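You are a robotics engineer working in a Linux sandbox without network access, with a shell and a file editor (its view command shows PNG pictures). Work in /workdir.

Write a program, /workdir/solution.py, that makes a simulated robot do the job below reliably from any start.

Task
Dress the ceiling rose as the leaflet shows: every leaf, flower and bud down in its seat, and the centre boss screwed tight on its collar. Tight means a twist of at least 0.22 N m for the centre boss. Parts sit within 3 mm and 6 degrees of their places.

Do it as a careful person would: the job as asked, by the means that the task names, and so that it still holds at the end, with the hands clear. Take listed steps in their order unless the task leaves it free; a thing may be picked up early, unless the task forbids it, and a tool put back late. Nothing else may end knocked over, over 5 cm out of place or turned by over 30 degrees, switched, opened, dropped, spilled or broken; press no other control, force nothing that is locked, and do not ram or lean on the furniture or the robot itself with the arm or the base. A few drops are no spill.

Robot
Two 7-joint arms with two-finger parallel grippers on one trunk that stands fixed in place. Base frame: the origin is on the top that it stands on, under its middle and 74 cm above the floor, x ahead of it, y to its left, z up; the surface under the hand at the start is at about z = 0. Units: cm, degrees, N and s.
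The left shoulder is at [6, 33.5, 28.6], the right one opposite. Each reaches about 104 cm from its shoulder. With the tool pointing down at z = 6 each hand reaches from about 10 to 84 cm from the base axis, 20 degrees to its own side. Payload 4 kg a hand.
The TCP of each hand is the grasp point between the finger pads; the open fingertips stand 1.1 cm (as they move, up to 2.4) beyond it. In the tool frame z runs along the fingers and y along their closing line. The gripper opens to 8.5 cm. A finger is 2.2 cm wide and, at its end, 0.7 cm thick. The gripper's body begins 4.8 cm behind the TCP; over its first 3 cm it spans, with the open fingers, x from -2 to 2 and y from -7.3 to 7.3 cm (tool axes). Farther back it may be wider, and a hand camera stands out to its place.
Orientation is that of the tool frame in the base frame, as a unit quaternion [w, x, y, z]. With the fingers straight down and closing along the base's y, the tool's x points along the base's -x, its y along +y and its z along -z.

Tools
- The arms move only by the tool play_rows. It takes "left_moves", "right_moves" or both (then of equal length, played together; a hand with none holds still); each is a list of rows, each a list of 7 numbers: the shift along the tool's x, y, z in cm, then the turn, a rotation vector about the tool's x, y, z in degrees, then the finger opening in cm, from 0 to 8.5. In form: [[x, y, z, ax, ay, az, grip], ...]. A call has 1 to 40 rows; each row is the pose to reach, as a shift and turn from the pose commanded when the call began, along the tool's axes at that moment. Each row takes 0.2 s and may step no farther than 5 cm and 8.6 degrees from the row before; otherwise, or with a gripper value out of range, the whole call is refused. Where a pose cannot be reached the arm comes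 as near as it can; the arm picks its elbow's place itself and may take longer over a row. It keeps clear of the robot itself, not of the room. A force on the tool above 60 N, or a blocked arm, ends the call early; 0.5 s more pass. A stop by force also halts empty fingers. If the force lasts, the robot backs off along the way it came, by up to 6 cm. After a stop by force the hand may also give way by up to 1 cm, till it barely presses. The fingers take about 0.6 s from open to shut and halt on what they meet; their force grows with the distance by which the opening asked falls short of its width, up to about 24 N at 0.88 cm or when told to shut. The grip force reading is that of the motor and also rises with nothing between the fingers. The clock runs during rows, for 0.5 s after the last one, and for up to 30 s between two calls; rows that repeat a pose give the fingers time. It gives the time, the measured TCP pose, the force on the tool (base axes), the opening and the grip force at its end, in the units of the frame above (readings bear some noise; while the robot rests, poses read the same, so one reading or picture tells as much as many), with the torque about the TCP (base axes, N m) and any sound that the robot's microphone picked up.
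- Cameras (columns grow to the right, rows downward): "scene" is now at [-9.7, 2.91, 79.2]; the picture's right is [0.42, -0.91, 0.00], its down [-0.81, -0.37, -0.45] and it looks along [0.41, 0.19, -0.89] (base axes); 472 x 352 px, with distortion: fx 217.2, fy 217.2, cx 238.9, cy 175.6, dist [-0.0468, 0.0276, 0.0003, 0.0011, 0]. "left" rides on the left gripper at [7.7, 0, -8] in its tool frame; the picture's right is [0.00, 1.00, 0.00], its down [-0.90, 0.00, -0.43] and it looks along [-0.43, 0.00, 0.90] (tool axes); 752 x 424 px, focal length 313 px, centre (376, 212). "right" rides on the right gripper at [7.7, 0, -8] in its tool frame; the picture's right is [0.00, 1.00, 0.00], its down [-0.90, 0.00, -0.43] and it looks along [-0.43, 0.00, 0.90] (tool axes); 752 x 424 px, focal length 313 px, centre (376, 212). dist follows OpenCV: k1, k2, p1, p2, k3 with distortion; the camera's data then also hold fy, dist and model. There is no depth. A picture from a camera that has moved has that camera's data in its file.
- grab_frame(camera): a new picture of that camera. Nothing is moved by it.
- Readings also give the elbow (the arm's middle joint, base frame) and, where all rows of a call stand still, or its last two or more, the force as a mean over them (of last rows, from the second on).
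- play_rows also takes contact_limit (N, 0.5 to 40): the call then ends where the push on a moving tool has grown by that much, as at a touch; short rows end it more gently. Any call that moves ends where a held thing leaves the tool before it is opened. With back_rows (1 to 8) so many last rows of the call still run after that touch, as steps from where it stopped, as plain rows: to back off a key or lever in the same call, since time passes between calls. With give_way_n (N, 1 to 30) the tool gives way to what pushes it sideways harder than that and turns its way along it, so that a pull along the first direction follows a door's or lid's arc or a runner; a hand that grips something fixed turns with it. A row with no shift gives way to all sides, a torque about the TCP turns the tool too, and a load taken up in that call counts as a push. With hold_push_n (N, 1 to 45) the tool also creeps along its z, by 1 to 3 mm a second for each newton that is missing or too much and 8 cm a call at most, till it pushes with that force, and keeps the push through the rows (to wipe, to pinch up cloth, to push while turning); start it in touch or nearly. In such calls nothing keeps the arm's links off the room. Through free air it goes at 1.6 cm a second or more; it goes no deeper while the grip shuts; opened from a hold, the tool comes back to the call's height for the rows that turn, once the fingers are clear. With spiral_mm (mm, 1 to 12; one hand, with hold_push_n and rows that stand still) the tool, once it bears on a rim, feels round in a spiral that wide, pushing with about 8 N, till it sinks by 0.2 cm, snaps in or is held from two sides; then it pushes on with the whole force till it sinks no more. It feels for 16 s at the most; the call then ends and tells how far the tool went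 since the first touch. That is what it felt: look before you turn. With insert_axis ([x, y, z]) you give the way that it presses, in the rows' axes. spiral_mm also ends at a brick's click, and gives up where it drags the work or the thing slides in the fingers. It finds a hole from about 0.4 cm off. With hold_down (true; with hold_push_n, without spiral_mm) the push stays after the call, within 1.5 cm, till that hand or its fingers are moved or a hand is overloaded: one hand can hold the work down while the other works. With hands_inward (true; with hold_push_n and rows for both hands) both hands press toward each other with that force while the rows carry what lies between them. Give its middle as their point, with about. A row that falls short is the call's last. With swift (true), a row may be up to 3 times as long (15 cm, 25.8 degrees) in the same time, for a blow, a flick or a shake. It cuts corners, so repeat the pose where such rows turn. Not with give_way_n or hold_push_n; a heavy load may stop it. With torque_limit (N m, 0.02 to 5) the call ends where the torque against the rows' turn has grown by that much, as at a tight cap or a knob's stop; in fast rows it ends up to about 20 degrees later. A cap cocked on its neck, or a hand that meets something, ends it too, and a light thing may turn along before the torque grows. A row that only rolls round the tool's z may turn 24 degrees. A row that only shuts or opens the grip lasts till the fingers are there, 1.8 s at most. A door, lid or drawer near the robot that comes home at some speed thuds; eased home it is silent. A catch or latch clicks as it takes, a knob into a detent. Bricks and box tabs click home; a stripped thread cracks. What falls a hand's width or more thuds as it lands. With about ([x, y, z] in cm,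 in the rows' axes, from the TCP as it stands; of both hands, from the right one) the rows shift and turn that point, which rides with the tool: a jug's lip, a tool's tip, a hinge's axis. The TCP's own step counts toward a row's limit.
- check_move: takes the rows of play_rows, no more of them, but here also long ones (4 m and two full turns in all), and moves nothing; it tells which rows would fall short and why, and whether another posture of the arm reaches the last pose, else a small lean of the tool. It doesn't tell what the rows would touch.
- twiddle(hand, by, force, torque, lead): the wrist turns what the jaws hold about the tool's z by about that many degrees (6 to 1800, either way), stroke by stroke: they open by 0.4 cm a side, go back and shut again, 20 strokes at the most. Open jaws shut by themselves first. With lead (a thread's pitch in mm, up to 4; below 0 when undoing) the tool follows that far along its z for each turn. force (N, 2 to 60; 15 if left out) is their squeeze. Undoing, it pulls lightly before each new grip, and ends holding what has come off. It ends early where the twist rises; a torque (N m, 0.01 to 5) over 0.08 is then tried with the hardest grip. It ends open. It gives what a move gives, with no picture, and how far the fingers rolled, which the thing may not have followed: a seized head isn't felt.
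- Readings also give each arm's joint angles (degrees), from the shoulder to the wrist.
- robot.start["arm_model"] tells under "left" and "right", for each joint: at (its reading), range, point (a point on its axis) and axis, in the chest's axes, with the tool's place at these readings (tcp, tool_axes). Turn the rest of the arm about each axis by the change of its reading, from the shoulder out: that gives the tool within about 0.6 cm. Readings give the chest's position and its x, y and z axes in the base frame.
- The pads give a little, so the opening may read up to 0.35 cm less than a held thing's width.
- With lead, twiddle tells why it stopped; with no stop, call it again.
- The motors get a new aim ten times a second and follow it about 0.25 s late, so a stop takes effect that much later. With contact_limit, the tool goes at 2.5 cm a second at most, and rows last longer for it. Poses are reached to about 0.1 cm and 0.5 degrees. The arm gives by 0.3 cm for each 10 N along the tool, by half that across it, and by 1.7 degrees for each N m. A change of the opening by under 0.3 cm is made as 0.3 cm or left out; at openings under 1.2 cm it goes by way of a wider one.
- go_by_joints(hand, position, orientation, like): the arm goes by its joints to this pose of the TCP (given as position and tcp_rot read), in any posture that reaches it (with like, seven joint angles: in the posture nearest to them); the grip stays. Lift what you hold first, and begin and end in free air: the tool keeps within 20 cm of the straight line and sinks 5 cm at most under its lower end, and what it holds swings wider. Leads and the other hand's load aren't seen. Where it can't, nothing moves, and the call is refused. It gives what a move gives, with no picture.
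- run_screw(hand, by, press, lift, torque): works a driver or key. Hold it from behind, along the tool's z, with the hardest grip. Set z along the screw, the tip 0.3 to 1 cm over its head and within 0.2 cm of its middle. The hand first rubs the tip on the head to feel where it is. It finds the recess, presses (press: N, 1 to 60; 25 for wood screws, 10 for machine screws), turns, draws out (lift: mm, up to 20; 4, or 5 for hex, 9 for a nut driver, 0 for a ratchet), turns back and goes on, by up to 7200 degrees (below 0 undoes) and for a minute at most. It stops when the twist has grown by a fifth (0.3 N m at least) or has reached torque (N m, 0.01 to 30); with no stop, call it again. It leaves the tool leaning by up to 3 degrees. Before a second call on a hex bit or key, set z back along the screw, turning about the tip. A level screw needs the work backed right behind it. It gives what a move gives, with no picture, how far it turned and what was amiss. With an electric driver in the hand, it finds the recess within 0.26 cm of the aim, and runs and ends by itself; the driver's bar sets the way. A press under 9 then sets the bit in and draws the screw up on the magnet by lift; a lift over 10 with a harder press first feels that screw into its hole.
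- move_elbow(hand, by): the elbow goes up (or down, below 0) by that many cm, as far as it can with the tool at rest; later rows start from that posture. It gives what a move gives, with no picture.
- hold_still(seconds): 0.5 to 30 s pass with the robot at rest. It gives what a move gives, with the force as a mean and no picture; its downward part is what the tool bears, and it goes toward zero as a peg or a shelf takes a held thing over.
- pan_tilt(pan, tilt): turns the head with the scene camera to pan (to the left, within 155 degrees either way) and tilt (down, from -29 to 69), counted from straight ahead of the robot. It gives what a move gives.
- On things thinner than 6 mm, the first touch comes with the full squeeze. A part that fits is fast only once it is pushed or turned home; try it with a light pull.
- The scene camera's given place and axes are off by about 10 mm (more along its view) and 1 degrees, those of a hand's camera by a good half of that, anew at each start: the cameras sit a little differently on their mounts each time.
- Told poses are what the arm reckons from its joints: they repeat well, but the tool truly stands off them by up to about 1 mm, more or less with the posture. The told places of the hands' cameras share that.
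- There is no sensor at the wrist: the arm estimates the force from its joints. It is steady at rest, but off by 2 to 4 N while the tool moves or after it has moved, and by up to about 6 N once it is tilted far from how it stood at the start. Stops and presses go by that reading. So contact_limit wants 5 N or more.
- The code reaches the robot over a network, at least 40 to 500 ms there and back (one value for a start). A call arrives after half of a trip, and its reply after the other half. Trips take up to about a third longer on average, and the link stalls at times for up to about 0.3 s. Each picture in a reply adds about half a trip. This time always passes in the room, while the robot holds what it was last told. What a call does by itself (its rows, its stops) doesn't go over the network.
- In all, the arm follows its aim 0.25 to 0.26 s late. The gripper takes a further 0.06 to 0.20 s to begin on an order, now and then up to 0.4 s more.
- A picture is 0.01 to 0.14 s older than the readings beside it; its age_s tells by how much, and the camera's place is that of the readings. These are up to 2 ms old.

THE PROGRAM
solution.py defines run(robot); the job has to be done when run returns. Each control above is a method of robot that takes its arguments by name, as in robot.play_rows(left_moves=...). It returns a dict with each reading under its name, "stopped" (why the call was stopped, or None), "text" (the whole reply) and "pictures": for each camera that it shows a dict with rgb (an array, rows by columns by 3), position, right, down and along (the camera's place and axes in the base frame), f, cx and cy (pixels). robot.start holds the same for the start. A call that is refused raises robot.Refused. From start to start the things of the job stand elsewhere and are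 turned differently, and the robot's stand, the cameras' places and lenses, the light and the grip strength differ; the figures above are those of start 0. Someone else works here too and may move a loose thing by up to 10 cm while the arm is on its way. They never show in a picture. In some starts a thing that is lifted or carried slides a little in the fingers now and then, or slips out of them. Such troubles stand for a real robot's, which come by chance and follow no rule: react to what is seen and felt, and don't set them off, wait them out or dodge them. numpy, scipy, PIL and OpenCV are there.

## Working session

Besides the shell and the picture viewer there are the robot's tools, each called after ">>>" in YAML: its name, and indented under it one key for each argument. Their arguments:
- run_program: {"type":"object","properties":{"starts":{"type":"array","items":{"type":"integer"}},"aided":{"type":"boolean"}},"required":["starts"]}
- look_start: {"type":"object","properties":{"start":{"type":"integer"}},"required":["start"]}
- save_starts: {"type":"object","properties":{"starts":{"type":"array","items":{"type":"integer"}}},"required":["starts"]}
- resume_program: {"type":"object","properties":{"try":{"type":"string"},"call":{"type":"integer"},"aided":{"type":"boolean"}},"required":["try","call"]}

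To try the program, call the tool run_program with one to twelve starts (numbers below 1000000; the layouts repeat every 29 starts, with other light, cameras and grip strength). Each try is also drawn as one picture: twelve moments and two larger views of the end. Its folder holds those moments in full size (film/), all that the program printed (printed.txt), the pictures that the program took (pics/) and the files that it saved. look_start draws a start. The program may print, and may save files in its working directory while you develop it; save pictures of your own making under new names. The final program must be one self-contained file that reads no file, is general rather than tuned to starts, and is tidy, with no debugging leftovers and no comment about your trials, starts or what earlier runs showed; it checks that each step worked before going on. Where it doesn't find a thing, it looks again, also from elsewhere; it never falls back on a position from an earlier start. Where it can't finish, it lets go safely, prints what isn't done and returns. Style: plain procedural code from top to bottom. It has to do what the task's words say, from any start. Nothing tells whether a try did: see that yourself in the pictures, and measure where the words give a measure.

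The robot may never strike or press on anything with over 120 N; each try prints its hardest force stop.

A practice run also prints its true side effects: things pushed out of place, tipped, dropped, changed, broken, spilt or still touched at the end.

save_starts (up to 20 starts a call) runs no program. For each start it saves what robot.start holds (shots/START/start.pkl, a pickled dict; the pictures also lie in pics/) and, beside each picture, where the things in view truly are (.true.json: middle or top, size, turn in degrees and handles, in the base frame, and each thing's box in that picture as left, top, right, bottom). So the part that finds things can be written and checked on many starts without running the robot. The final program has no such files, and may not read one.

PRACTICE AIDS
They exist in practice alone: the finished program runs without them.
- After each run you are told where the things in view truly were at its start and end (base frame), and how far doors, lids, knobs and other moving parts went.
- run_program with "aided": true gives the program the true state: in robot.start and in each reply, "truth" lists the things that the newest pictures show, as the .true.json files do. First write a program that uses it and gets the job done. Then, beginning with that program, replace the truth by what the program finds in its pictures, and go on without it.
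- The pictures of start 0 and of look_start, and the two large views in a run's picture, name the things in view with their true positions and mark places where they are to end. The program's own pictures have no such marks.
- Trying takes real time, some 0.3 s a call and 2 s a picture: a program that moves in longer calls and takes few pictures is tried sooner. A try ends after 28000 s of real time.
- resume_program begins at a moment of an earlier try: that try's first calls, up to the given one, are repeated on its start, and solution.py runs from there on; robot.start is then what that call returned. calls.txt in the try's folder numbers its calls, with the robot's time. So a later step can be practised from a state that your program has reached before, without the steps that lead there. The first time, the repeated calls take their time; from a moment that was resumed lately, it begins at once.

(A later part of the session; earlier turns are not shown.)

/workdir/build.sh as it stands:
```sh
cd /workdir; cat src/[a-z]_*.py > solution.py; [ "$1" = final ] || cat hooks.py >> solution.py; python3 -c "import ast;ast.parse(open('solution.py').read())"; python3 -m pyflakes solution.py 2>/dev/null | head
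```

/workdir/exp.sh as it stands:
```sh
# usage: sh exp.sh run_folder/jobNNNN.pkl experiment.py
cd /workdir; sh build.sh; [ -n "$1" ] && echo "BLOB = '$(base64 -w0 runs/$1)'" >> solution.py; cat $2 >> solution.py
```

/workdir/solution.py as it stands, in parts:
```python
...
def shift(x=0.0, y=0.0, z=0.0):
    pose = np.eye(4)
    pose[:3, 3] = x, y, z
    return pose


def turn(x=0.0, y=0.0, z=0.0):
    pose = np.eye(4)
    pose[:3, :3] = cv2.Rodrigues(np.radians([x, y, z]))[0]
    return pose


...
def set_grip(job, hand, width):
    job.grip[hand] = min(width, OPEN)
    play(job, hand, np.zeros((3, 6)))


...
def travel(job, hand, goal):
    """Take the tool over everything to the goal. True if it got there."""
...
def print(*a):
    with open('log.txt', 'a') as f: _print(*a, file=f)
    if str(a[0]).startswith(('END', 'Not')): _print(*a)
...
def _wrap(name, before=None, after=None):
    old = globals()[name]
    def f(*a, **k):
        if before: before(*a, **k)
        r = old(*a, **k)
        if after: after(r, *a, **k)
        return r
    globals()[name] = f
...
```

>>> run_program:
  starts: [23,24,25,26,27,28,29,30,32,33,34,35]
  aided: true

```text
start 23: the program ran to its end; ended at 1662 s after 938 calls; force stops 0; side effects: none; picture: runs/024_start23/film.png
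truly, at the start (base frame, cm): plaster leaf middle [34.3, 30.6, 1.0], turned 153.0 degrees; plaster flower middle [60.7, -28.3, 1.0], turned 87.0 degrees; plaster bud middle [29.5, -27.6, 1.3], turned -87.0 degrees; plaster leaf middle [12.6, 10.0, 1.0], turned 6.0 degrees; plaster flower middle [46.0, -23.6, 1.0], turned 138.0 degrees; plaster bud middle [34.3, -46.3, 1.3], turned 68.0 degrees; plaster leaf middle [20.5, 44.2, 1.0], turned -156.0 degrees; plaster flower middle [33.6, -20.0, 1.0], turned -95.0 degrees; plaster bud middle [18.2, -37.2, 1.3], turned 34.0 degrees; plaster leaf middle [19.7, 34.5, 1.0], turned 122.0 degrees; plaster bud middle [50.9, -1.9, 1.3], turned 136.0 degrees; plaster leaf middle [32.5, 43.3, 1.0], turned -52.0 degrees; plaster flower middle [26.4, -34.1, 1.0], turned -62.0 degrees; plaster bud middle [23.8, -25.7, 1.3], turned -178.0 degrees; plaster leaf middle [21.2, 21.0, 1.0], turned -43.0 degrees; plaster flower middle [26.0, -19.8, 1.0], turned 73.0 degrees
truly, at the end (base frame, cm): plaster leaf middle [34.1, 9.0, 3.6], turned 90.0 degrees; plaster flower middle [45.1, 0.1, 3.6], turned -153.0 degrees; plaster bud middle [37.2, 5.5, 3.9], turned -38.0 degrees; plaster leaf middle [34.0, -9.0, 3.6], turned -90.0 degrees; plaster flower middle [28.4, 9.6, 3.6], turned -127.0 degrees; plaster bud middle [37.2, -5.6, 3.9], turned -160.0 degrees; plaster leaf middle [26.3, -4.6, 3.6], turned -150.0 degrees; plaster flower middle [39.6, -9.5, 3.6], turned -39.0 degrees; plaster bud middle [40.5, 0.0, 3.9], turned -7.0 degrees; plaster leaf middle [26.3, 4.5, 3.6], turned 149.0 degrees; plaster flower middle [39.5, 9.6, 3.6], turned 169.0 degrees; plaster bud middle [27.5, 0.0, 3.9], turned 135.0 degrees; plaster leaf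 middle [41.9, 4.5, 3.6], turned 30.0 degrees; plaster flower middle [23.0, 0.0, 3.6], turned -83.0 degrees; plaster bud middle [30.7, -5.6, 3.9], turned -164.0 degrees; plaster leaf middle [41.9, -4.5, 3.6], turned -30.0 degrees
END 938 117 1661.7 seated 20 cpu 31

start 24: the program ran to its end; ended at 1705 s after 884 calls; force stops 0; side effects: none; picture: runs/024_start24/film.png
truly, at the start (base frame, cm): plaster leaf middle [4.4, 22.1, 1.0], turned -68.0 degrees; plaster flower middle [6.9, -9.9, 1.0], turned -61.0 degrees; plaster bud middle [41.7, -22.9, 1.3], turned 155.0 degrees; plaster leaf middle [24.1, 34.1, 1.0], turned -66.0 degrees; plaster flower middle [15.1, -21.7, 1.0], turned -5.0 degrees; plaster bud middle [32.4, -19.9, 1.3], turned -41.0 degrees; plaster leaf middle [50.4, 50.4, 1.0], turned -57.0 degrees; plaster flower middle [13.5, -15.9, 1.0], turned 59.0 degrees; plaster bud middle [19.3, -30.5, 1.3], turned -53.0 degrees; plaster leaf middle [33.7, 31.3, 1.0], turned -53.0 degrees; plaster flower middle [21.7, -21.5, 1.0], turned 139.0 degrees; plaster bud middle [44.1, -16.8, 1.3], turned -140.0 degrees; plaster leaf middle [33.3, 42.3, 1.0], turned -141.0 degrees; plaster flower middle [30.4, -13.4, 1.0], turned 10.0 degrees; plaster bud middle [6.9, 4.5, 1.3], turned -43.0 degrees; plaster leaf middle [32.4, 52.7, 1.0], turned -113.0 degrees
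truly, at the end (base frame, cm): plaster leaf middle [26.2, 14.4, 3.6], turned 151.0 degrees; plaster flower middle [28.5, 19.4, 3.6], turned -134.0 degrees; plaster bud middle [40.4, 10.0, 3.9], turned -129.0 degrees; plaster leaf middle [41.8, 5.6, 3.6], turned -30.0 degrees; plaster flower middle [23.0, 10.0, 3.6], turned -61.0 degrees; plaster bud middle [37.2, 15.5, 3.9], turned -91.0 degrees; plaster leaf middle [34.1, 0.9, 3.6], turned -90.0 degrees; plaster flower middle [28.5, 0.5, 3.6], turned 120.0 degrees; plaster bud middle [30.8, 4.4, 3.9], turned 133.0 degrees; plaster leaf middle [41.8, 14.6, 3.6], turned 29.0 degrees; plaster flower middle [39.5, 0.4, 3.6], turned 164.0 degrees; plaster bud middle [37.2, 4.5, 3.9], turned -35.0 degrees; plaster leaf middle [34.0, 19.0, 3.6], turned 90.0 degrees; plaster flower middle [45.0, 10.1, 3.6], turned -11.0 degrees; plaster bud middle [30.9, 15.5, 3.9], turned 12.0 degrees; plaster leaf middle [26.2, 5.4, 3.6], turned -150.0 degrees
END 884 120 1704.9 seated 20 cpu 30

start 25: the program ran to its end; ended at 1410 s after 915 calls; force stops 0; side effects: none; picture: runs/024_start25/film.png
truly, at the start (base frame, cm): plaster leaf middle [51.2, 51.8, 1.0], turned 42.0 degrees; plaster flower middle [11.6, -20.6, 1.0], turned -169.0 degrees; plaster bud middle [45.3, -16.1, 1.3], turned 90.0 degrees; plaster leaf middle [18.5, 42.7, 1.0], turned -21.0 degrees; plaster flower middle [25.1, -16.5, 1.0], turned 41.0 degrees; plaster bud middle [40.8, -20.4, 1.3], turned 111.0 degrees; plaster leaf middle [31.9, 41.4, 1.0], turned 159.0 degrees; plaster flower middle [39.4, -13.1, 1.0], turned -43.0 degrees; plaster bud middle [41.0, -33.6, 1.3], turned 136.0 degrees; plaster leaf middle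 [36.3, 32.3, 1.0], turned -15.0 degrees; plaster flower middle [10.0, -6.9, 1.0], turned -27.0 degrees; plaster bud middle [18.3, -22.7, 1.3], turned -84.0 degrees; plaster leaf middle [55.0, 42.0, 1.0], turned 135.0 degrees; plaster flower middle [26.0, -28.5, 1.0], turned -100.0 degrees; plaster bud middle [44.4, -26.6, 1.3], turned 115.0 degrees; plaster leaf middle [35.9, 56.4, 1.0], turned -74.0 degrees
truly, at the end (base frame, cm): plaster leaf middle [41.8, 14.5, 3.6], turned 30.0 degrees; plaster flower middle [23.0, 9.9, 3.6], turned -112.0 degrees; plaster bud middle [37.2, 15.5, 3.9], turned -154.0 degrees; plaster leaf middle [26.2, 14.6, 3.6], turned 150.0 degrees; plaster flower middle [28.6, 0.4, 3.6], turned 28.0 degrees; plaster bud middle [37.2, 4.4, 3.9], turned 153.0 degrees; plaster leaf middle [34.0, 18.9, 3.6], turned 90.0 degrees; plaster flower middle [45.1, 10.0, 3.6], turned -14.0 degrees; plaster bud middle [30.9, 15.6, 3.9], turned 141.0 degrees; plaster leaf middle [41.8, 5.4, 3.6], turned -30.0 degrees; plaster flower middle [28.5, 19.5, 3.6], turned 46.0 degrees; plaster bud middle [30.8, 4.4, 3.9], turned 6.0 degrees; plaster leaf middle [34.1, 1.0, 3.6], turned -90.0 degrees; plaster flower middle [39.4, 0.5, 3.6], turned -130.0 degrees; plaster bud middle [40.5, 9.9, 3.9], turned 100.0 degrees; plaster leaf middle [26.3, 5.5, 3.6], turned -150.0 degrees
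END 915 124 1409.6 seated 20 cpu 32

start 26: the program ran to its end; ended at 1455 s after 888 calls; force stops 0; side effects: none; picture: runs/024_start26/film.png
truly, at the start (base frame, cm): plaster leaf middle [27.8, 29.9, 1.0], turned -12.0 degrees; plaster flower middle [19.9, -20.1, 1.0], turned 15.0 degrees; plaster bud middle [37.8, -14.5, 1.3], turned -80.0 degrees; plaster leaf middle [15.4, 39.2, 1.0], turned -163.0 degrees; plaster flower middle [39.7, -22.8, 1.0], turned 153.0 degrees; plaster leaf middle [15.0, 23.0, 1.0], turned -95.0 degrees; plaster flower middle [11.5, -21.3, 1.0], turned 72.0 degrees; plaster bud middle [36.7, -36.6, 1.3], turned -31.0 degrees; plaster leaf middle [35.4, 40.5, 1.0], turned -36.0 degrees; plaster flower middle [22.1, -28.1, 1.0], turned 98.0 degrees; plaster bud middle [52.2, -26.2, 1.3], turned -135.0 degrees; plaster leaf middle [38.2, 27.8, 1.0], turned -143.0 degrees; plaster flower middle [43.6, -30.8, 1.0], turned -27.0 degrees; plaster bud middle [51.5, -13.9, 1.3], turned 168.0 degrees; plaster leaf middle [44.7, 54.9, 1.0], turned -9.0 degrees; plaster flower middle [50.7, -18.9, 1.0], turned 39.0 degrees
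truly, at the end (base frame, cm): plaster leaf middle [41.8, 9.5, 3.6], turned 30.0 degrees; plaster flower middle [23.0, 4.9, 3.6], turned -11.0 degrees; plaster bud middle [30.8, -0.6, 3.9], turned -95.0 degrees; plaster leaf middle [26.3, 9.5, 3.6], turned 150.0 degrees; plaster flower middle [45.1, 5.0, 3.6], turned -154.0 degrees; plaster bud middle [40.4, 5.0, 3.9], turned -150.0 degrees; plaster leaf middle [41.9, 0.5, 3.6], turned -30.0 degrees; plaster flower middle [28.5, 14.6, 3.6], turned -75.0 degrees; plaster bud middle [37.3, -0.5, 3.9], turned 111.0 degrees; plaster leaf middle [26.1, 0.5, 3.6], turned -150.0 degrees; plaster flower middle [39.5, -4.6, 3.6], turned -166.0 degrees; plaster bud middle [27.5, 5.0, 3.9], turned -121.0 degrees; plaster leaf middle [34.1, 14.0, 3.6], turned 90.0 degrees; plaster flower middle [39.5, 14.4, 3.6], turned 22.0 degrees; plaster bud middle [30.8, 10.5, 3.9], turned -85.0 degrees; plaster leaf middle [34.0, -4.1, 3.6], turned -90.0 degrees
END 888 118 1455.1 seated 20 cpu 30

start 27: the program ran to its end; ended at 1549 s after 984 calls; force stops 0; side effects: none; picture: runs/024_start27/film.png
truly, at the start (base frame, cm): plaster leaf middle [8.4, 13.5, 1.0], turned 57.0 degrees; plaster flower middle [34.6, -17.5, 1.0], turned -53.0 degrees; plaster bud middle [49.1, -18.5, 1.3], turned -8.0 degrees; plaster flower middle [49.2, -27.8, 1.0], turned -45.0 degrees; plaster bud middle [23.7, -31.1, 1.3], turned 35.0 degrees; plaster leaf middle [7.5, 51.2, 1.0], turned 149.0 degrees; plaster flower middle [10.5, 2.3, 1.0], turned 13.0 degrees; plaster bud middle [35.3, -28.7, 1.3], turned 74.0 degrees; plaster leaf middle [54.9, 35.9, 1.0], turned -161.0 degrees; plaster flower middle [25.2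, -19.2, 1.0], turned 119.0 degrees; plaster bud middle [28.1, -11.2, 1.3], turned 39.0 degrees; plaster leaf middle [28.1, 33.5, 1.0], turned -88.0 degrees; plaster flower middle [41.4, -14.4, 1.0], turned -136.0 degrees; plaster bud middle [8.6, -7.1, 1.3], turned -144.0 degrees; plaster leaf middle [19.6, 38.1, 1.0], turned 64.0 degrees; plaster flower middle [11.7, -24.6, 1.0], turned -12.0 degrees
truly, at the end (base frame, cm): plaster leaf middle [41.8, 14.5, 3.6], turned 30.0 degrees; plaster flower middle [39.5, 19.4, 3.6], turned -46.0 degrees; plaster bud middle [40.3, 9.9, 3.9], turned -13.0 degrees; plaster leaf middle [34.0, 0.9, 3.6], turned -89.0 degrees; plaster flower middle [28.4, 0.4, 3.6], turned -38.0 degrees; plaster bud middle [30.8, 4.4, 3.9], turned 133.0 degrees; plaster leaf middle [26.3, 5.5, 3.6], turned -150.0 degrees; plaster flower middle [23.0, 9.9, 3.6], turned -55.0 degrees; plaster bud middle [37.2, 15.4, 3.9], turned 111.0 degrees; plaster leaf middle [34.0, 19.0, 3.6], turned 89.0 degrees; plaster flower middle [45.0, 10.1, 3.6], turned 74.0 degrees; plaster bud middle [37.2, 4.4, 3.9], turned 72.0 degrees; plaster leaf middle [26.3, 14.6, 3.6], turned 150.0 degrees; plaster flower middle [39.6, 0.5, 3.6], turned -120.0 degrees; plaster bud middle [30.9, 15.5, 3.9], turned -100.0 degrees; plaster leaf middle [41.8, 5.6, 3.6], turned -29.0 degrees
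END 984 123 1548.8 seated 20 cpu 31

start 28: the program ran to its end; ended at 1486 s after 936 calls; force stops 0; side effects: none; picture: runs/024_start28/film.png
truly, at the start (base frame, cm): plaster leaf middle [33.9, 49.3, 1.0], turned -54.0 degrees; plaster flower middle [40.5, -26.6, 1.0], turned 77.0 degrees; plaster flower middle [24.3, -31.8, 1.0], turned -132.0 degrees; plaster bud middle [28.1, -20.5, 1.3], turned -8.0 degrees; plaster leaf middle [41.3, 37.3, 1.0], turned 48.0 degrees; plaster flower middle [14.5, -4.7, 1.0], turned 139.0 degrees; plaster bud middle [40.7, -20.6, 1.3], turned 28.0 degrees; plaster leaf middle [28.9, 33.2, 1.0], turned 36.0 degrees; plaster flower middle [12.3, -18.6, 1.0], turned -133.0 degrees; plaster bud middle [38.5, -36.8, 1.3], turned 90.0 degrees; plaster leaf middle [16.3, 35.7, 1.0], turned -54.0 degrees; plaster flower middle [40.6, -14.5, 1.0], turned -61.0 degrees; plaster bud middle [50.8, -19.6, 1.3], turned 172.0 degrees; plaster leaf middle [10.2, 18.2, 1.0], turned -100.0 degrees; plaster flower middle [31.4, -15.8, 1.0], turned 166.0 degrees; plaster bud middle [53.0, -15.6, 1.3], turned -123.0 degrees
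truly, at the end (base frame, cm): plaster leaf middle [34.0, 1.0, 3.6], turned -89.0 degrees; plaster flower middle [39.5, 0.6, 3.6], turned 100.0 degrees; plaster bud middle [30.9, 4.5, 3.9], turned -158.0 degrees; plaster leaf middle [26.3, 5.4, 3.6], turned -149.0 degrees; plaster flower middle [39.5, 19.5, 3.6], turned -99.0 degrees; plaster bud middle [37.2, 15.5, 3.9], turned 8.0 degrees; plaster leaf middle [41.8, 5.4, 3.6], turned -30.0 degrees; plaster flower middle [45.0, 9.9, 3.6], turned -175.0 degrees; plaster bud middle [37.2, 4.4, 3.9], turned 43.0 degrees; plaster leaf middle [41.7, 14.6, 3.6], turned 30.0 degrees; plaster flower middle [28.5, 0.4, 3.6], turned -16.0 degrees; plaster bud middle [30.9, 15.6, 3.9], turned 101.0 degrees; plaster leaf middle [33.9, 18.9, 3.6], turned 91.0 degrees; plaster flower middle [23.0, 10.1, 3.6], turned -33.0 degrees; plaster bud middle [40.5, 9.9, 3.9], turned 173.0 degrees; plaster leaf middle [26.3, 14.5, 3.6], turned 150.0 degrees
END 936 121 1485.6 seated 20 cpu 31

start 29: the program ran to its end; ended at 1559 s after 985 calls; force stops 0; side effects: none; picture: runs/024_start29/film.png
truly, at the start (base frame, cm): plaster leaf middle [15.3, 74.7, 1.0], turned -109.0 degrees; plaster flower middle [10.1, -7.2, 1.0], turned -94.0 degrees; plaster leaf middle [49.8, 60.9, 1.0], turned 27.0 degrees; plaster flower middle [21.5, -11.4, 1.0], turned -136.0 degrees; plaster bud middle [42.6, -0.3, 1.3], turned 156.0 degrees; plaster leaf middle [25.6, 64.9, 1.0], turned 114.0 degrees; plaster flower middle [39.0, 7.9, 1.0], turned 13.0 degrees; plaster bud middle [5.6, 6.6, 1.3], turned -16.0 degrees; plaster leaf middle [22.0, 44.5, 1.0], turned 20.0 degrees; plaster flower middle [21.9, 0.1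, 1.0], turned 145.0 degrees; plaster bud middle [3.9, -15.3, 1.3], turned -123.0 degrees; plaster leaf middle [0.4, 45.4, 1.0], turned -89.0 degrees; plaster flower middle [10.1, 12.7, 1.0], turned -86.0 degrees; plaster bud middle [25.6, -5.1, 1.3], turned 178.0 degrees; plaster flower middle [36.5, 1.1, 1.0], turned 145.0 degrees; plaster bud middle [19.9, -16.5, 1.3], turned 69.0 degrees
truly, at the end (base frame, cm): plaster leaf middle [29.0, 16.0, 3.6], turned -90.0 degrees; plaster flower middle [23.5, 34.4, 3.6], turned 116.0 degrees; plaster bud middle [22.5, 24.9, 3.9], turned 145.0 degrees; plaster leaf middle [36.9, 29.5, 3.6], turned 30.0 degrees; plaster flower middle [34.5, 34.5, 3.6], turned -86.0 degrees; plaster bud middle [32.1, 30.5, 3.9], turned 86.0 degrees; plaster leaf middle [36.9, 20.5, 3.6], turned -30.0 degrees; plaster flower middle [40.1, 25.0, 3.6], turned 42.0 degrees; plaster bud middle [25.8, 30.6, 3.9], turned 73.0 degrees; plaster leaf middle [29.0, 34.0, 3.6], turned 89.0 degrees; plaster flower middle [18.0, 25.1, 3.6], turned 166.0 degrees; plaster leaf middle [21.2, 20.6, 3.6], turned -150.0 degrees; plaster flower middle [23.6, 15.5, 3.6], turned -95.0 degrees; plaster leaf middle [21.3, 29.4, 3.6], turned 151.0 degrees; plaster flower middle [34.4, 15.5, 3.6], turned 166.0 degrees; plaster bud middle [35.4, 25.0, 3.9], turned 174.0 degrees
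END 985 119 1559.3 seated 20 cpu 30

start 30: the program ran to its end; ended at 1467 s after 939 calls; force stops 0; side effects: none; picture: runs/024_start30/film.png
truly, at the start (base frame, cm): plaster leaf middle [5.4, 20.3, 1.0], turned 37.0 degrees; plaster flower middle [35.6, -15.3, 1.0], turned -120.0 degrees; plaster bud middle [50.0, -24.7, 1.3], turned -149.0 degrees; plaster leaf middle [49.5, 43.8, 1.0], turned 0.0 degrees; plaster flower middle [13.0, -4.6, 1.0], turned 65.0 degrees; plaster bud middle [40.7, -11.5, 1.3], turned -80.0 degrees; plaster leaf middle [24.3, 36.8, 1.0], turned 102.0 degrees; plaster flower middle [38.0, -33.4, 1.0], turned 101.0 degrees; plaster bud middle [43.3, -19.4, 1.3], turned -93.0 degrees; plaster leaf middle [35.9, 32.7, 1.0], turned 122.0 degrees; plaster flower middle [46.6, -9.4, 1.0], turned -10.0 degrees; plaster bud middle [18.8, -8.4, 1.3], turned 98.0 degrees; plaster leaf middle [26.5, 59.8, 1.0], turned -52.0 degrees; plaster flower middle [21.4, -18.9, 1.0], turned -1.0 degrees; plaster bud middle [32.1, -24.6, 1.3], turned 58.0 degrees; plaster flower middle [15.4, -27.9, 1.0], turned 100.0 degrees
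truly, at the end (base frame, cm): plaster leaf middle [34.0, 1.0, 3.6], turned -90.0 degrees; plaster flower middle [39.5, 19.5, 3.6], turned -106.0 degrees; plaster bud middle [40.4, 9.9, 3.9], turned -104.0 degrees; plaster leaf middle [41.8, 14.6, 3.6], turned 30.0 degrees; plaster flower middle [39.5, 0.4, 3.6], turned 135.0 degrees; plaster bud middle [37.2, 15.6, 3.9], turned -65.0 degrees; plaster leaf middle [41.9, 5.5, 3.6], turned -30.0 degrees; plaster flower middle [28.5, 0.4, 3.6], turned -180.0 degrees; plaster bud middle [37.2, 4.4, 3.9], turned 39.0 degrees; plaster leaf middle [34.0, 19.0, 3.6], turned 90.0 degrees; plaster flower middle [45.0, 10.1, 3.6], turned 22.0 degrees; plaster bud middle [27.6, 10.1, 3.9], turned 166.0 degrees; plaster leaf middle [26.2, 5.5, 3.6], turned -150.0 degrees; plaster flower middle [23.0, 10.1, 3.6], turned 156.0 degrees; plaster bud middle [30.8, 4.5, 3.9], turned 149.0 degrees; plaster leaf middle [26.2, 14.4, 3.6], turned 150.0 degrees
END 939 120 1466.6 seated 20 cpu 30

start 32: the program ran to its end; ended at 1551 s after 925 calls; force stops 0; side effects: none; picture: runs/024_start32/film.png
truly, at the start (base frame, cm): plaster leaf middle [18.4, 37.1, 1.0], turned -71.0 degrees; plaster flower middle [14.8, -5.3, 1.0], turned 93.0 degrees; plaster bud middle [15.3, -21.1, 1.3], turned 118.0 degrees; plaster leaf middle [27.3, 39.8, 1.0], turned -159.0 degrees; plaster flower middle [39.7, -21.0, 1.0], turned 68.0 degrees; plaster bud middle [4.7, -18.6, 1.3], turned -92.0 degrees; plaster flower middle [13.7, 1.2, 1.0], turned 144.0 degrees; plaster bud middle [44.2, -31.9, 1.3], turned 118.0 degrees; plaster leaf middle [42.9, 45.4, 1.0], turned -5.0 degrees; plaster flower middle [21.3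, -22.1, 1.0], turned 149.0 degrees; plaster bud middle [49.3, -17.0, 1.3], turned 101.0 degrees; plaster leaf middle [30.2, 55.4, 1.0], turned -42.0 degrees; plaster flower middle [28.1, -8.1, 1.0], turned -38.0 degrees; plaster bud middle [46.7, -21.2, 1.3], turned 19.0 degrees; plaster leaf middle [54.9, 43.7, 1.0], turned -68.0 degrees; plaster flower middle [54.7, -21.7, 1.0], turned 119.0 degrees
truly, at the end (base frame, cm): plaster leaf middle [41.9, 5.5, 3.6], turned -30.0 degrees; plaster flower middle [23.0, 10.1, 3.6], turned 60.0 degrees; plaster bud middle [30.7, 4.4, 3.9], turned 2.0 degrees; plaster leaf middle [26.2, 14.4, 3.6], turned 150.0 degrees; plaster flower middle [39.5, 0.5, 3.6], turned 98.0 degrees; plaster bud middle [27.6, 10.1, 3.9], turned 106.0 degrees; plaster leaf middle [34.1, 19.0, 3.6], turned 90.0 degrees; plaster flower middle [39.5, 19.5, 3.6], turned 119.0 degrees; plaster bud middle [30.9, 15.6, 3.9], turned -110.0 degrees; plaster leaf middle [41.8, 14.6, 3.6], turned 30.0 degrees; plaster flower middle [28.5, 19.5, 3.6], turned -86.0 degrees; plaster bud middle [40.5, 10.0, 3.9], turned -95.0 degrees; plaster leaf middle [26.2, 5.4, 3.6], turned -150.0 degrees; plaster flower middle [28.6, 0.5, 3.6], turned -122.0 degrees; plaster bud middle [37.2, 4.4, 3.9], turned 110.0 degrees; plaster leaf middle [34.0, 1.0, 3.6], turned -90.0 degrees
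END 925 118 1550.8 seated 20 cpu 30

start 33: the program ran to its end; ended at 1691 s after 1005 calls; force stops 0; side effects: none; picture: runs/024_start33/film.png
truly, at the start (base frame, cm): plaster leaf middle [43.7, 31.3, 1.0], turned -76.0 degrees; plaster flower middle [43.2, -46.3, 1.0], turned 104.0 degrees; plaster bud middle [33.7, -31.1, 1.3], turned -137.0 degrees; plaster leaf middle [45.9, 45.6, 1.0], turned -97.0 degrees; plaster flower middle [33.9, -24.3, 1.0], turned -164.0 degrees; plaster leaf middle [18.4, 40.9, 1.0], turned 81.0 degrees; plaster flower middle [26.1, -25.4, 1.0], turned 152.0 degrees; plaster bud middle [13.3, -28.4, 1.3], turned -104.0 degrees; plaster leaf middle [32.8, 20.4, 1.0], turned 56.0 degrees; plaster flower middle [13.0, 4.7, 1.0], turned 76.0 degrees; plaster bud middle [39.4, -17.1, 1.3], turned -117.0 degrees; plaster leaf middle [14.3, 20.1, 1.0], turned -169.0 degrees; plaster flower middle [12.3, -2.6, 1.0], turned 117.0 degrees; plaster bud middle [19.3, -22.3, 1.3], turned -141.0 degrees; plaster leaf middle [58.4, 23.7, 1.0], turned 72.0 degrees; plaster flower middle [47.9, -33.0, 1.0], turned 127.0 degrees
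truly, at the end (base frame, cm): plaster leaf middle [26.2, -4.5, 3.6], turned -150.0 degrees; plaster flower middle [28.6, -9.5, 3.6], turned -148.0 degrees; plaster bud middle [27.7, -0.1, 3.9], turned 133.0 degrees; plaster leaf middle [34.0, -9.0, 3.6], turned -90.0 degrees; plaster flower middle [39.5, -9.5, 3.6], turned -138.0 degrees; plaster bud middle [40.5, 0.0, 3.9], turned 177.0 degrees; plaster leaf middle [26.2, 4.4, 3.6], turned 150.0 degrees; plaster flower middle [22.9, 0.0, 3.6], turned 172.0 degrees; plaster bud middle [30.8, -5.6, 3.9], turned -18.0 degrees; plaster leaf middle [41.8, -4.5, 3.6], turned -30.0 degrees; plaster flower middle [39.4, 9.5, 3.6], turned -93.0 degrees; plaster bud middle [37.2, -5.6, 3.9], turned -88.0 degrees; plaster leaf middle [33.9, 9.1, 3.6], turned 89.0 degrees; plaster flower middle [28.6, 9.5, 3.6], turned -176.0 degrees; plaster bud middle [37.3, 5.5, 3.9], turned 164.0 degrees; plaster leaf middle [41.9, 4.5, 3.6], turned 30.0 degrees
END 1005 125 1690.6 seated 20 cpu 33

start 34: the program ran to its end; ended at 1550 s after 945 calls; force stops 0; side effects: none; picture: runs/024_start34/film.png
truly, at the start (base frame, cm): plaster leaf middle [41.0, 52.1, 1.0], turned 175.0 degrees; plaster flower middle [9.8, 22.6, 1.0], turned 9.0 degrees; plaster leaf middle [36.3, 42.3, 1.0], turned 150.0 degrees; plaster flower middle [14.3, 10.6, 1.0], turned 144.0 degrees; plaster bud middle [42.8, -2.6, 1.3], turned -97.0 degrees; plaster leaf middle [44.7, 43.1, 1.0], turned -91.0 degrees; plaster flower middle [50.9, -12.9, 1.0], turned -3.0 degrees; plaster bud middle [23.3, -0.3, 1.3], turned 37.0 degrees; plaster flower middle [37.5, -8.5, 1.0], turned 20.0 degrees; plaster bud middle [34.2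, 1.3, 1.3], turned -55.0 degrees; plaster leaf middle [26.1, 46.9, 1.0], turned -94.0 degrees; plaster flower middle [13.1, -17.5, 1.0], turned -104.0 degrees; plaster leaf middle [44.5, 59.8, 1.0], turned -39.0 degrees; plaster flower middle [52.6, -1.3, 1.0], turned 150.0 degrees; plaster bud middle [37.4, -22.9, 1.3], turned -51.0 degrees; centre boss middle [10.1, 58.9, 1.7], turned -77.0 degrees
truly, at the end (base frame, cm): plaster leaf middle [41.7, 24.5, 3.6], turned 30.0 degrees; plaster flower middle [23.1, 20.0, 3.6], turned -23.0 degrees; plaster bud middle [40.4, 19.9, 3.9], turned -12.0 degrees; plaster leaf middle [34.0, 11.0, 3.6], turned -90.0 degrees; plaster flower middle [28.5, 29.5, 3.6], turned 127.0 degrees; plaster bud middle [30.8, 25.5, 3.9], turned 44.0 degrees; plaster leaf middle [26.3, 24.5, 3.6], turned 150.0 degrees; plaster flower middle [39.5, 10.4, 3.6], turned 72.0 degrees; plaster bud middle [37.2, 14.4, 3.9], turned -171.0 degrees; plaster leaf middle [33.9, 29.0, 3.6], turned 90.0 degrees; plaster flower middle [45.1, 20.0, 3.6], turned 65.0 degrees; plaster bud middle [30.8, 14.4, 3.9], turned -106.0 degrees; plaster leaf middle [26.2, 15.5, 3.6], turned -151.0 degrees; plaster flower middle [39.6, 29.5, 3.6], turned -36.0 degrees; plaster bud middle [27.7, 19.9, 3.9], turned 115.0 degrees; plaster leaf middle [41.9, 15.5, 3.6], turned -30.0 degrees
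END 945 119 1550.2 seated 20 cpu 31

start 35: the program ran to its end; ended at 1707 s after 955 calls; force stops 0; side effects: none; picture: runs/024_start35/film.png
truly, at the start (base frame, cm): plaster leaf middle [14.0, -18.8, 1.0], turned 60.0 degrees; plaster bud middle [51.3, -52.4, 1.3], turned -136.0 degrees; plaster leaf middle [12.8, 6.2, 1.0], turned -163.0 degrees; plaster bud middle [16.8, -29.3, 1.3], turned -30.0 degrees; plaster leaf middle [29.6, 11.1, 1.0], turned -75.0 degrees; plaster flower middle [28.8, -46.2, 1.0], turned 5.0 degrees; plaster bud middle [51.6, -17.7, 1.3], turned -166.0 degrees; plaster leaf middle [14.4, 19.5, 1.0], turned -42.0 degrees; plaster flower middle [21.7, -43.8, 1.0], turned 113.0 degrees; plaster bud middle [41.3, -35.8, 1.3], turned 154.0 degrees; plaster leaf middle [39.8, 26.7, 1.0], turned 105.0 degrees; plaster flower middle [33.2, -33.7, 1.0], turned -70.0 degrees; plaster leaf middle [56.0, 31.2, 1.0], turned -71.0 degrees; plaster flower middle [50.3, -33.0, 1.0], turned -152.0 degrees; plaster bud middle [31.0, -28.6, 1.3], turned -58.0 degrees; fluted collar middle [27.3, 28.7, 0.7], turned -104.0 degrees
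truly, at the end (base frame, cm): plaster leaf middle [26.1, -14.5, 3.6], turned -150.0 degrees; plaster flower middle [28.5, -0.5, 3.6], turned -86.0 degrees; plaster bud middle [27.6, -10.0, 3.9], turned -51.0 degrees; plaster leaf middle [26.3, -5.5, 3.6], turned 150.0 degrees; plaster flower middle [39.5, -0.4, 3.6], turned 27.0 degrees; plaster bud middle [37.2, -15.5, 3.9], turned -148.0 degrees; plaster leaf middle [33.9, -19.0, 3.6], turned -90.0 degrees; plaster flower middle [28.6, -19.5, 3.6], turned 16.0 degrees; plaster bud middle [30.7, -15.6, 3.9], turned -104.0 degrees; plaster leaf middle [41.8, -14.4, 3.6], turned -29.0 degrees; plaster flower middle [23.1, -10.0, 3.6], turned -153.0 degrees; plaster bud middle [40.4, -10.0, 3.9], turned 178.0 degrees; plaster leaf middle [34.0, -1.0, 3.6], turned 89.0 degrees; plaster flower middle [45.1, -10.0, 3.6], turned -143.0 degrees; plaster bud middle [30.8, -4.5, 3.9], turned 138.0 degrees; plaster leaf middle [41.7, -5.5, 3.6], turned 30.0 degrees
END 955 118 1706.8 seated 20 cpu 31
```

```bash
cd /workdir; python3 lg.py 024
```

```text
===== 024_start23   boss [0.54] ['750.0', '630.0', '1.0']
clean moves 19 spirals 4 by table 2
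===== 024_start24   boss [0.56] ['750.0', '636.0', '1.0']
MOVE c494 p70 t1030 leaf right [33.6 31.2] pitch0 w4.0 -> 0 s3.1 | LOOK ABOUT 504 72 [33.72 31.4   0.  ] | loose 11 seated 9 | PICK FAILED 511 8.53
clean moves 19 spirals 4 by table 2
===== 024_start25 MOVE c204 p35 t302 boss1>0 left [22.3 59.5] pitch38 w3.55 -> [42. 46.] s3.0 | seen boss 1>1 [22.4 59.5] 0.80 0.050 true oss d[-0.02  0.03] z-0.5 tilt90 | sink 0.10
  boss [0.56] ['1010.0', '380.0', '1.0']
MOVE c594 p80 t964 leaf left [31.9 41.2] pitch8 w4.0 -> 2 s2.6 | NOTE 607 go_by_joints stopped (left hand): the held thing left the tool | LOOK ABOUT 608 82 [32.81 34.47  7.18] | loose 8 seated 12
MOVE c642 p88 t1024 leaf left [18.2 42.6] pitch30 w4.7 -> [26. 34.] s3.2 | sink 0.40
MOVE c823 p110 t1281 flower left [ 11.3 -20.6] pitch0 w3.4 -> 3 s2.4 | LOOK ABOUT 835 112 [ 11.51 -20.76   0.  ] | loose 2 seated 18 | PICK FAILED 844 8.51
clean moves 19 spirals 1 by table 0
===== 024_start26   boss [0.55] ['750.0', '630.0', '2.0']
clean moves 19 spirals 4 by table 2
===== 024_start27   boss [0.54] ['960.0', '424.0', '0.0']
MOVE c351 p49 t641 bud left [ 49.1 -18.6] pitch0 w1.8 -> 1 s3.5 | LOOK ABOUT 361 51 [ 49.13 -18.45   0.  ] | loose 16 seated 4 | PICK FAILED 369 8.51
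clean moves 19 spirals 6 by table 3
===== 024_start28 MOVE c241 p38 t367 boss left [42.  53.9] pitch0 w3.55 -> 0 s3.5 | NOTE 253 play_rows stopped in row 5 (left hand): the held thing left the tool | LOOK ABOUT 254 40 [42.   53.74  7.62] | loose 19 seated 1
  boss [0.54] ['780.0', '604.0', '11.0']
clean moves 19 spirals 5 by table 2
===== 024_start29   boss [0.55] ['750.0', '637.0', '1.0']
clean moves 19 spirals 5 by table 3
===== 024_start30 MOVE c227 p35 t337 boss1>0 left [44.8 55.4] pitch26 w3.55 -> [42. 50.] s3.2 | sink 0.57
  boss [0.85] ['750.0', '630.0', '1.0']
MOVE c610 p80 t998 leaf right [24.2 36.8] pitch-8 w4.0 -> 5 s1.8 | NOTE 640 go_by_joints stopped (right hand): the held thing left the tool | LOOK ABOUT 641 82 [33.41 28.14  9.05] | loose 8 seated 12
MOVE c673 p88 t1090 leaf left [10.2 44.1] pitch38 w4.7 -> [26. 34.] s3.3 | sink 0.82
clean moves 19 spirals 0 by table 0
===== 024_start32   boss [0.55] ['750.0', '630.0', '0.0']
MOVE c596 p80 t1042 leaf right [18.1 37. ] pitch20 w4.7 -> [26. 34.] s3.2 | sink 0.54
clean moves 19 spirals 4 by table 2
===== 024_start33   boss [0.59] ['740.0', '637.0', '2.0']
MOVE c728 p91 t1242 leaf right [26. 24.] pitch0 w4.0 -> 2 s2.7 | NOTE 756 go_by_joints stopped (right hand): the held thing left the tool | LOOK ABOUT 757 93 [27.01 15.13  8.23] | loose 7 seated 13
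clean moves 19 spirals 4 by table 4
===== 024_start34   boss [0.5] ['760.0', '611.0', '1.0']
clean moves 19 spirals 1 by table 3
===== 024_start35   boss [0.56] ['750.0', '630.0', '1.0']
MOVE c871 p110 t1571 flower right [ 11.8 -40.6] pitch38 w3.4 -> [ 26. -34.] s2.6 | seen flower 0>0 [ 11.8 -40.7] 0.80 0.086 true flower d[ 0.01 -0.06] z0.0 tilt0 | sink -0.01
clean moves 19 spirals 4 by table 2
```

```bash
cd /workdir; cat > e6.py <<'EOF'
_DR = {}
def _drop(job, plan):
    kind = plan.seat[0]
    if 'rng' not in _DR:
        _DR['rng'] = np.random.default_rng(int(abs(job.rose['left'][0, 3]) * 1e5) % 100000)
        r = _DR['rng']; _DR['when'] = {'collar': r.integers(0, 4), 'boss': r.integers(0, 4), 'bud': r.integers(0, 6), 'leaf': r.integers(0, 6), 'flower': r.integers(0, 6)}
    r = _DR['rng']; _DR['when'][kind] -= 1
    if _DR['when'][kind] != -1: return
    h = plan.hand; tool = plan.goal @ np.linalg.inv(job.held.pose)
    for _ in range(10):
        rad = 15 * np.sqrt(r.uniform(0.1, 1)); a = r.uniform(0, 6.283)
        xy = job.rose[h][:2, 3] + rad * np.array([np.cos(a), np.sin(a)])
        T = shift(*(xy - tool[:2, 3]), r.uniform(3.8, 5) if rad > 7 or kind in ('collar', 'boss') else 7.5) @ tool
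        T = shift(*T[:3, 3]) @ turn(z=r.uniform(-40, 40)) @ shift(*-T[:3, 3]) @ T
        if travel(job, h, T):
            print('   INJECT', kind, (xy - job.rose[h][:2, 3]).round(1), 'z', T[2, 3].round(1))
            w = job.held.width; job.held = None; set_grip(job, h, w + 0.8); set_grip(job, h, 0)
            raise Dropped
_wrap('put_in_seat', _drop)
EOF
sh exp.sh "" e6.py; tail -3 solution.py
```

```text
            w = job.held.width; job.held = None; set_grip(job, h, w + 0.8); set_grip(job, h, 0)
            raise Dropped
_wrap('put_in_seat', _drop)
```

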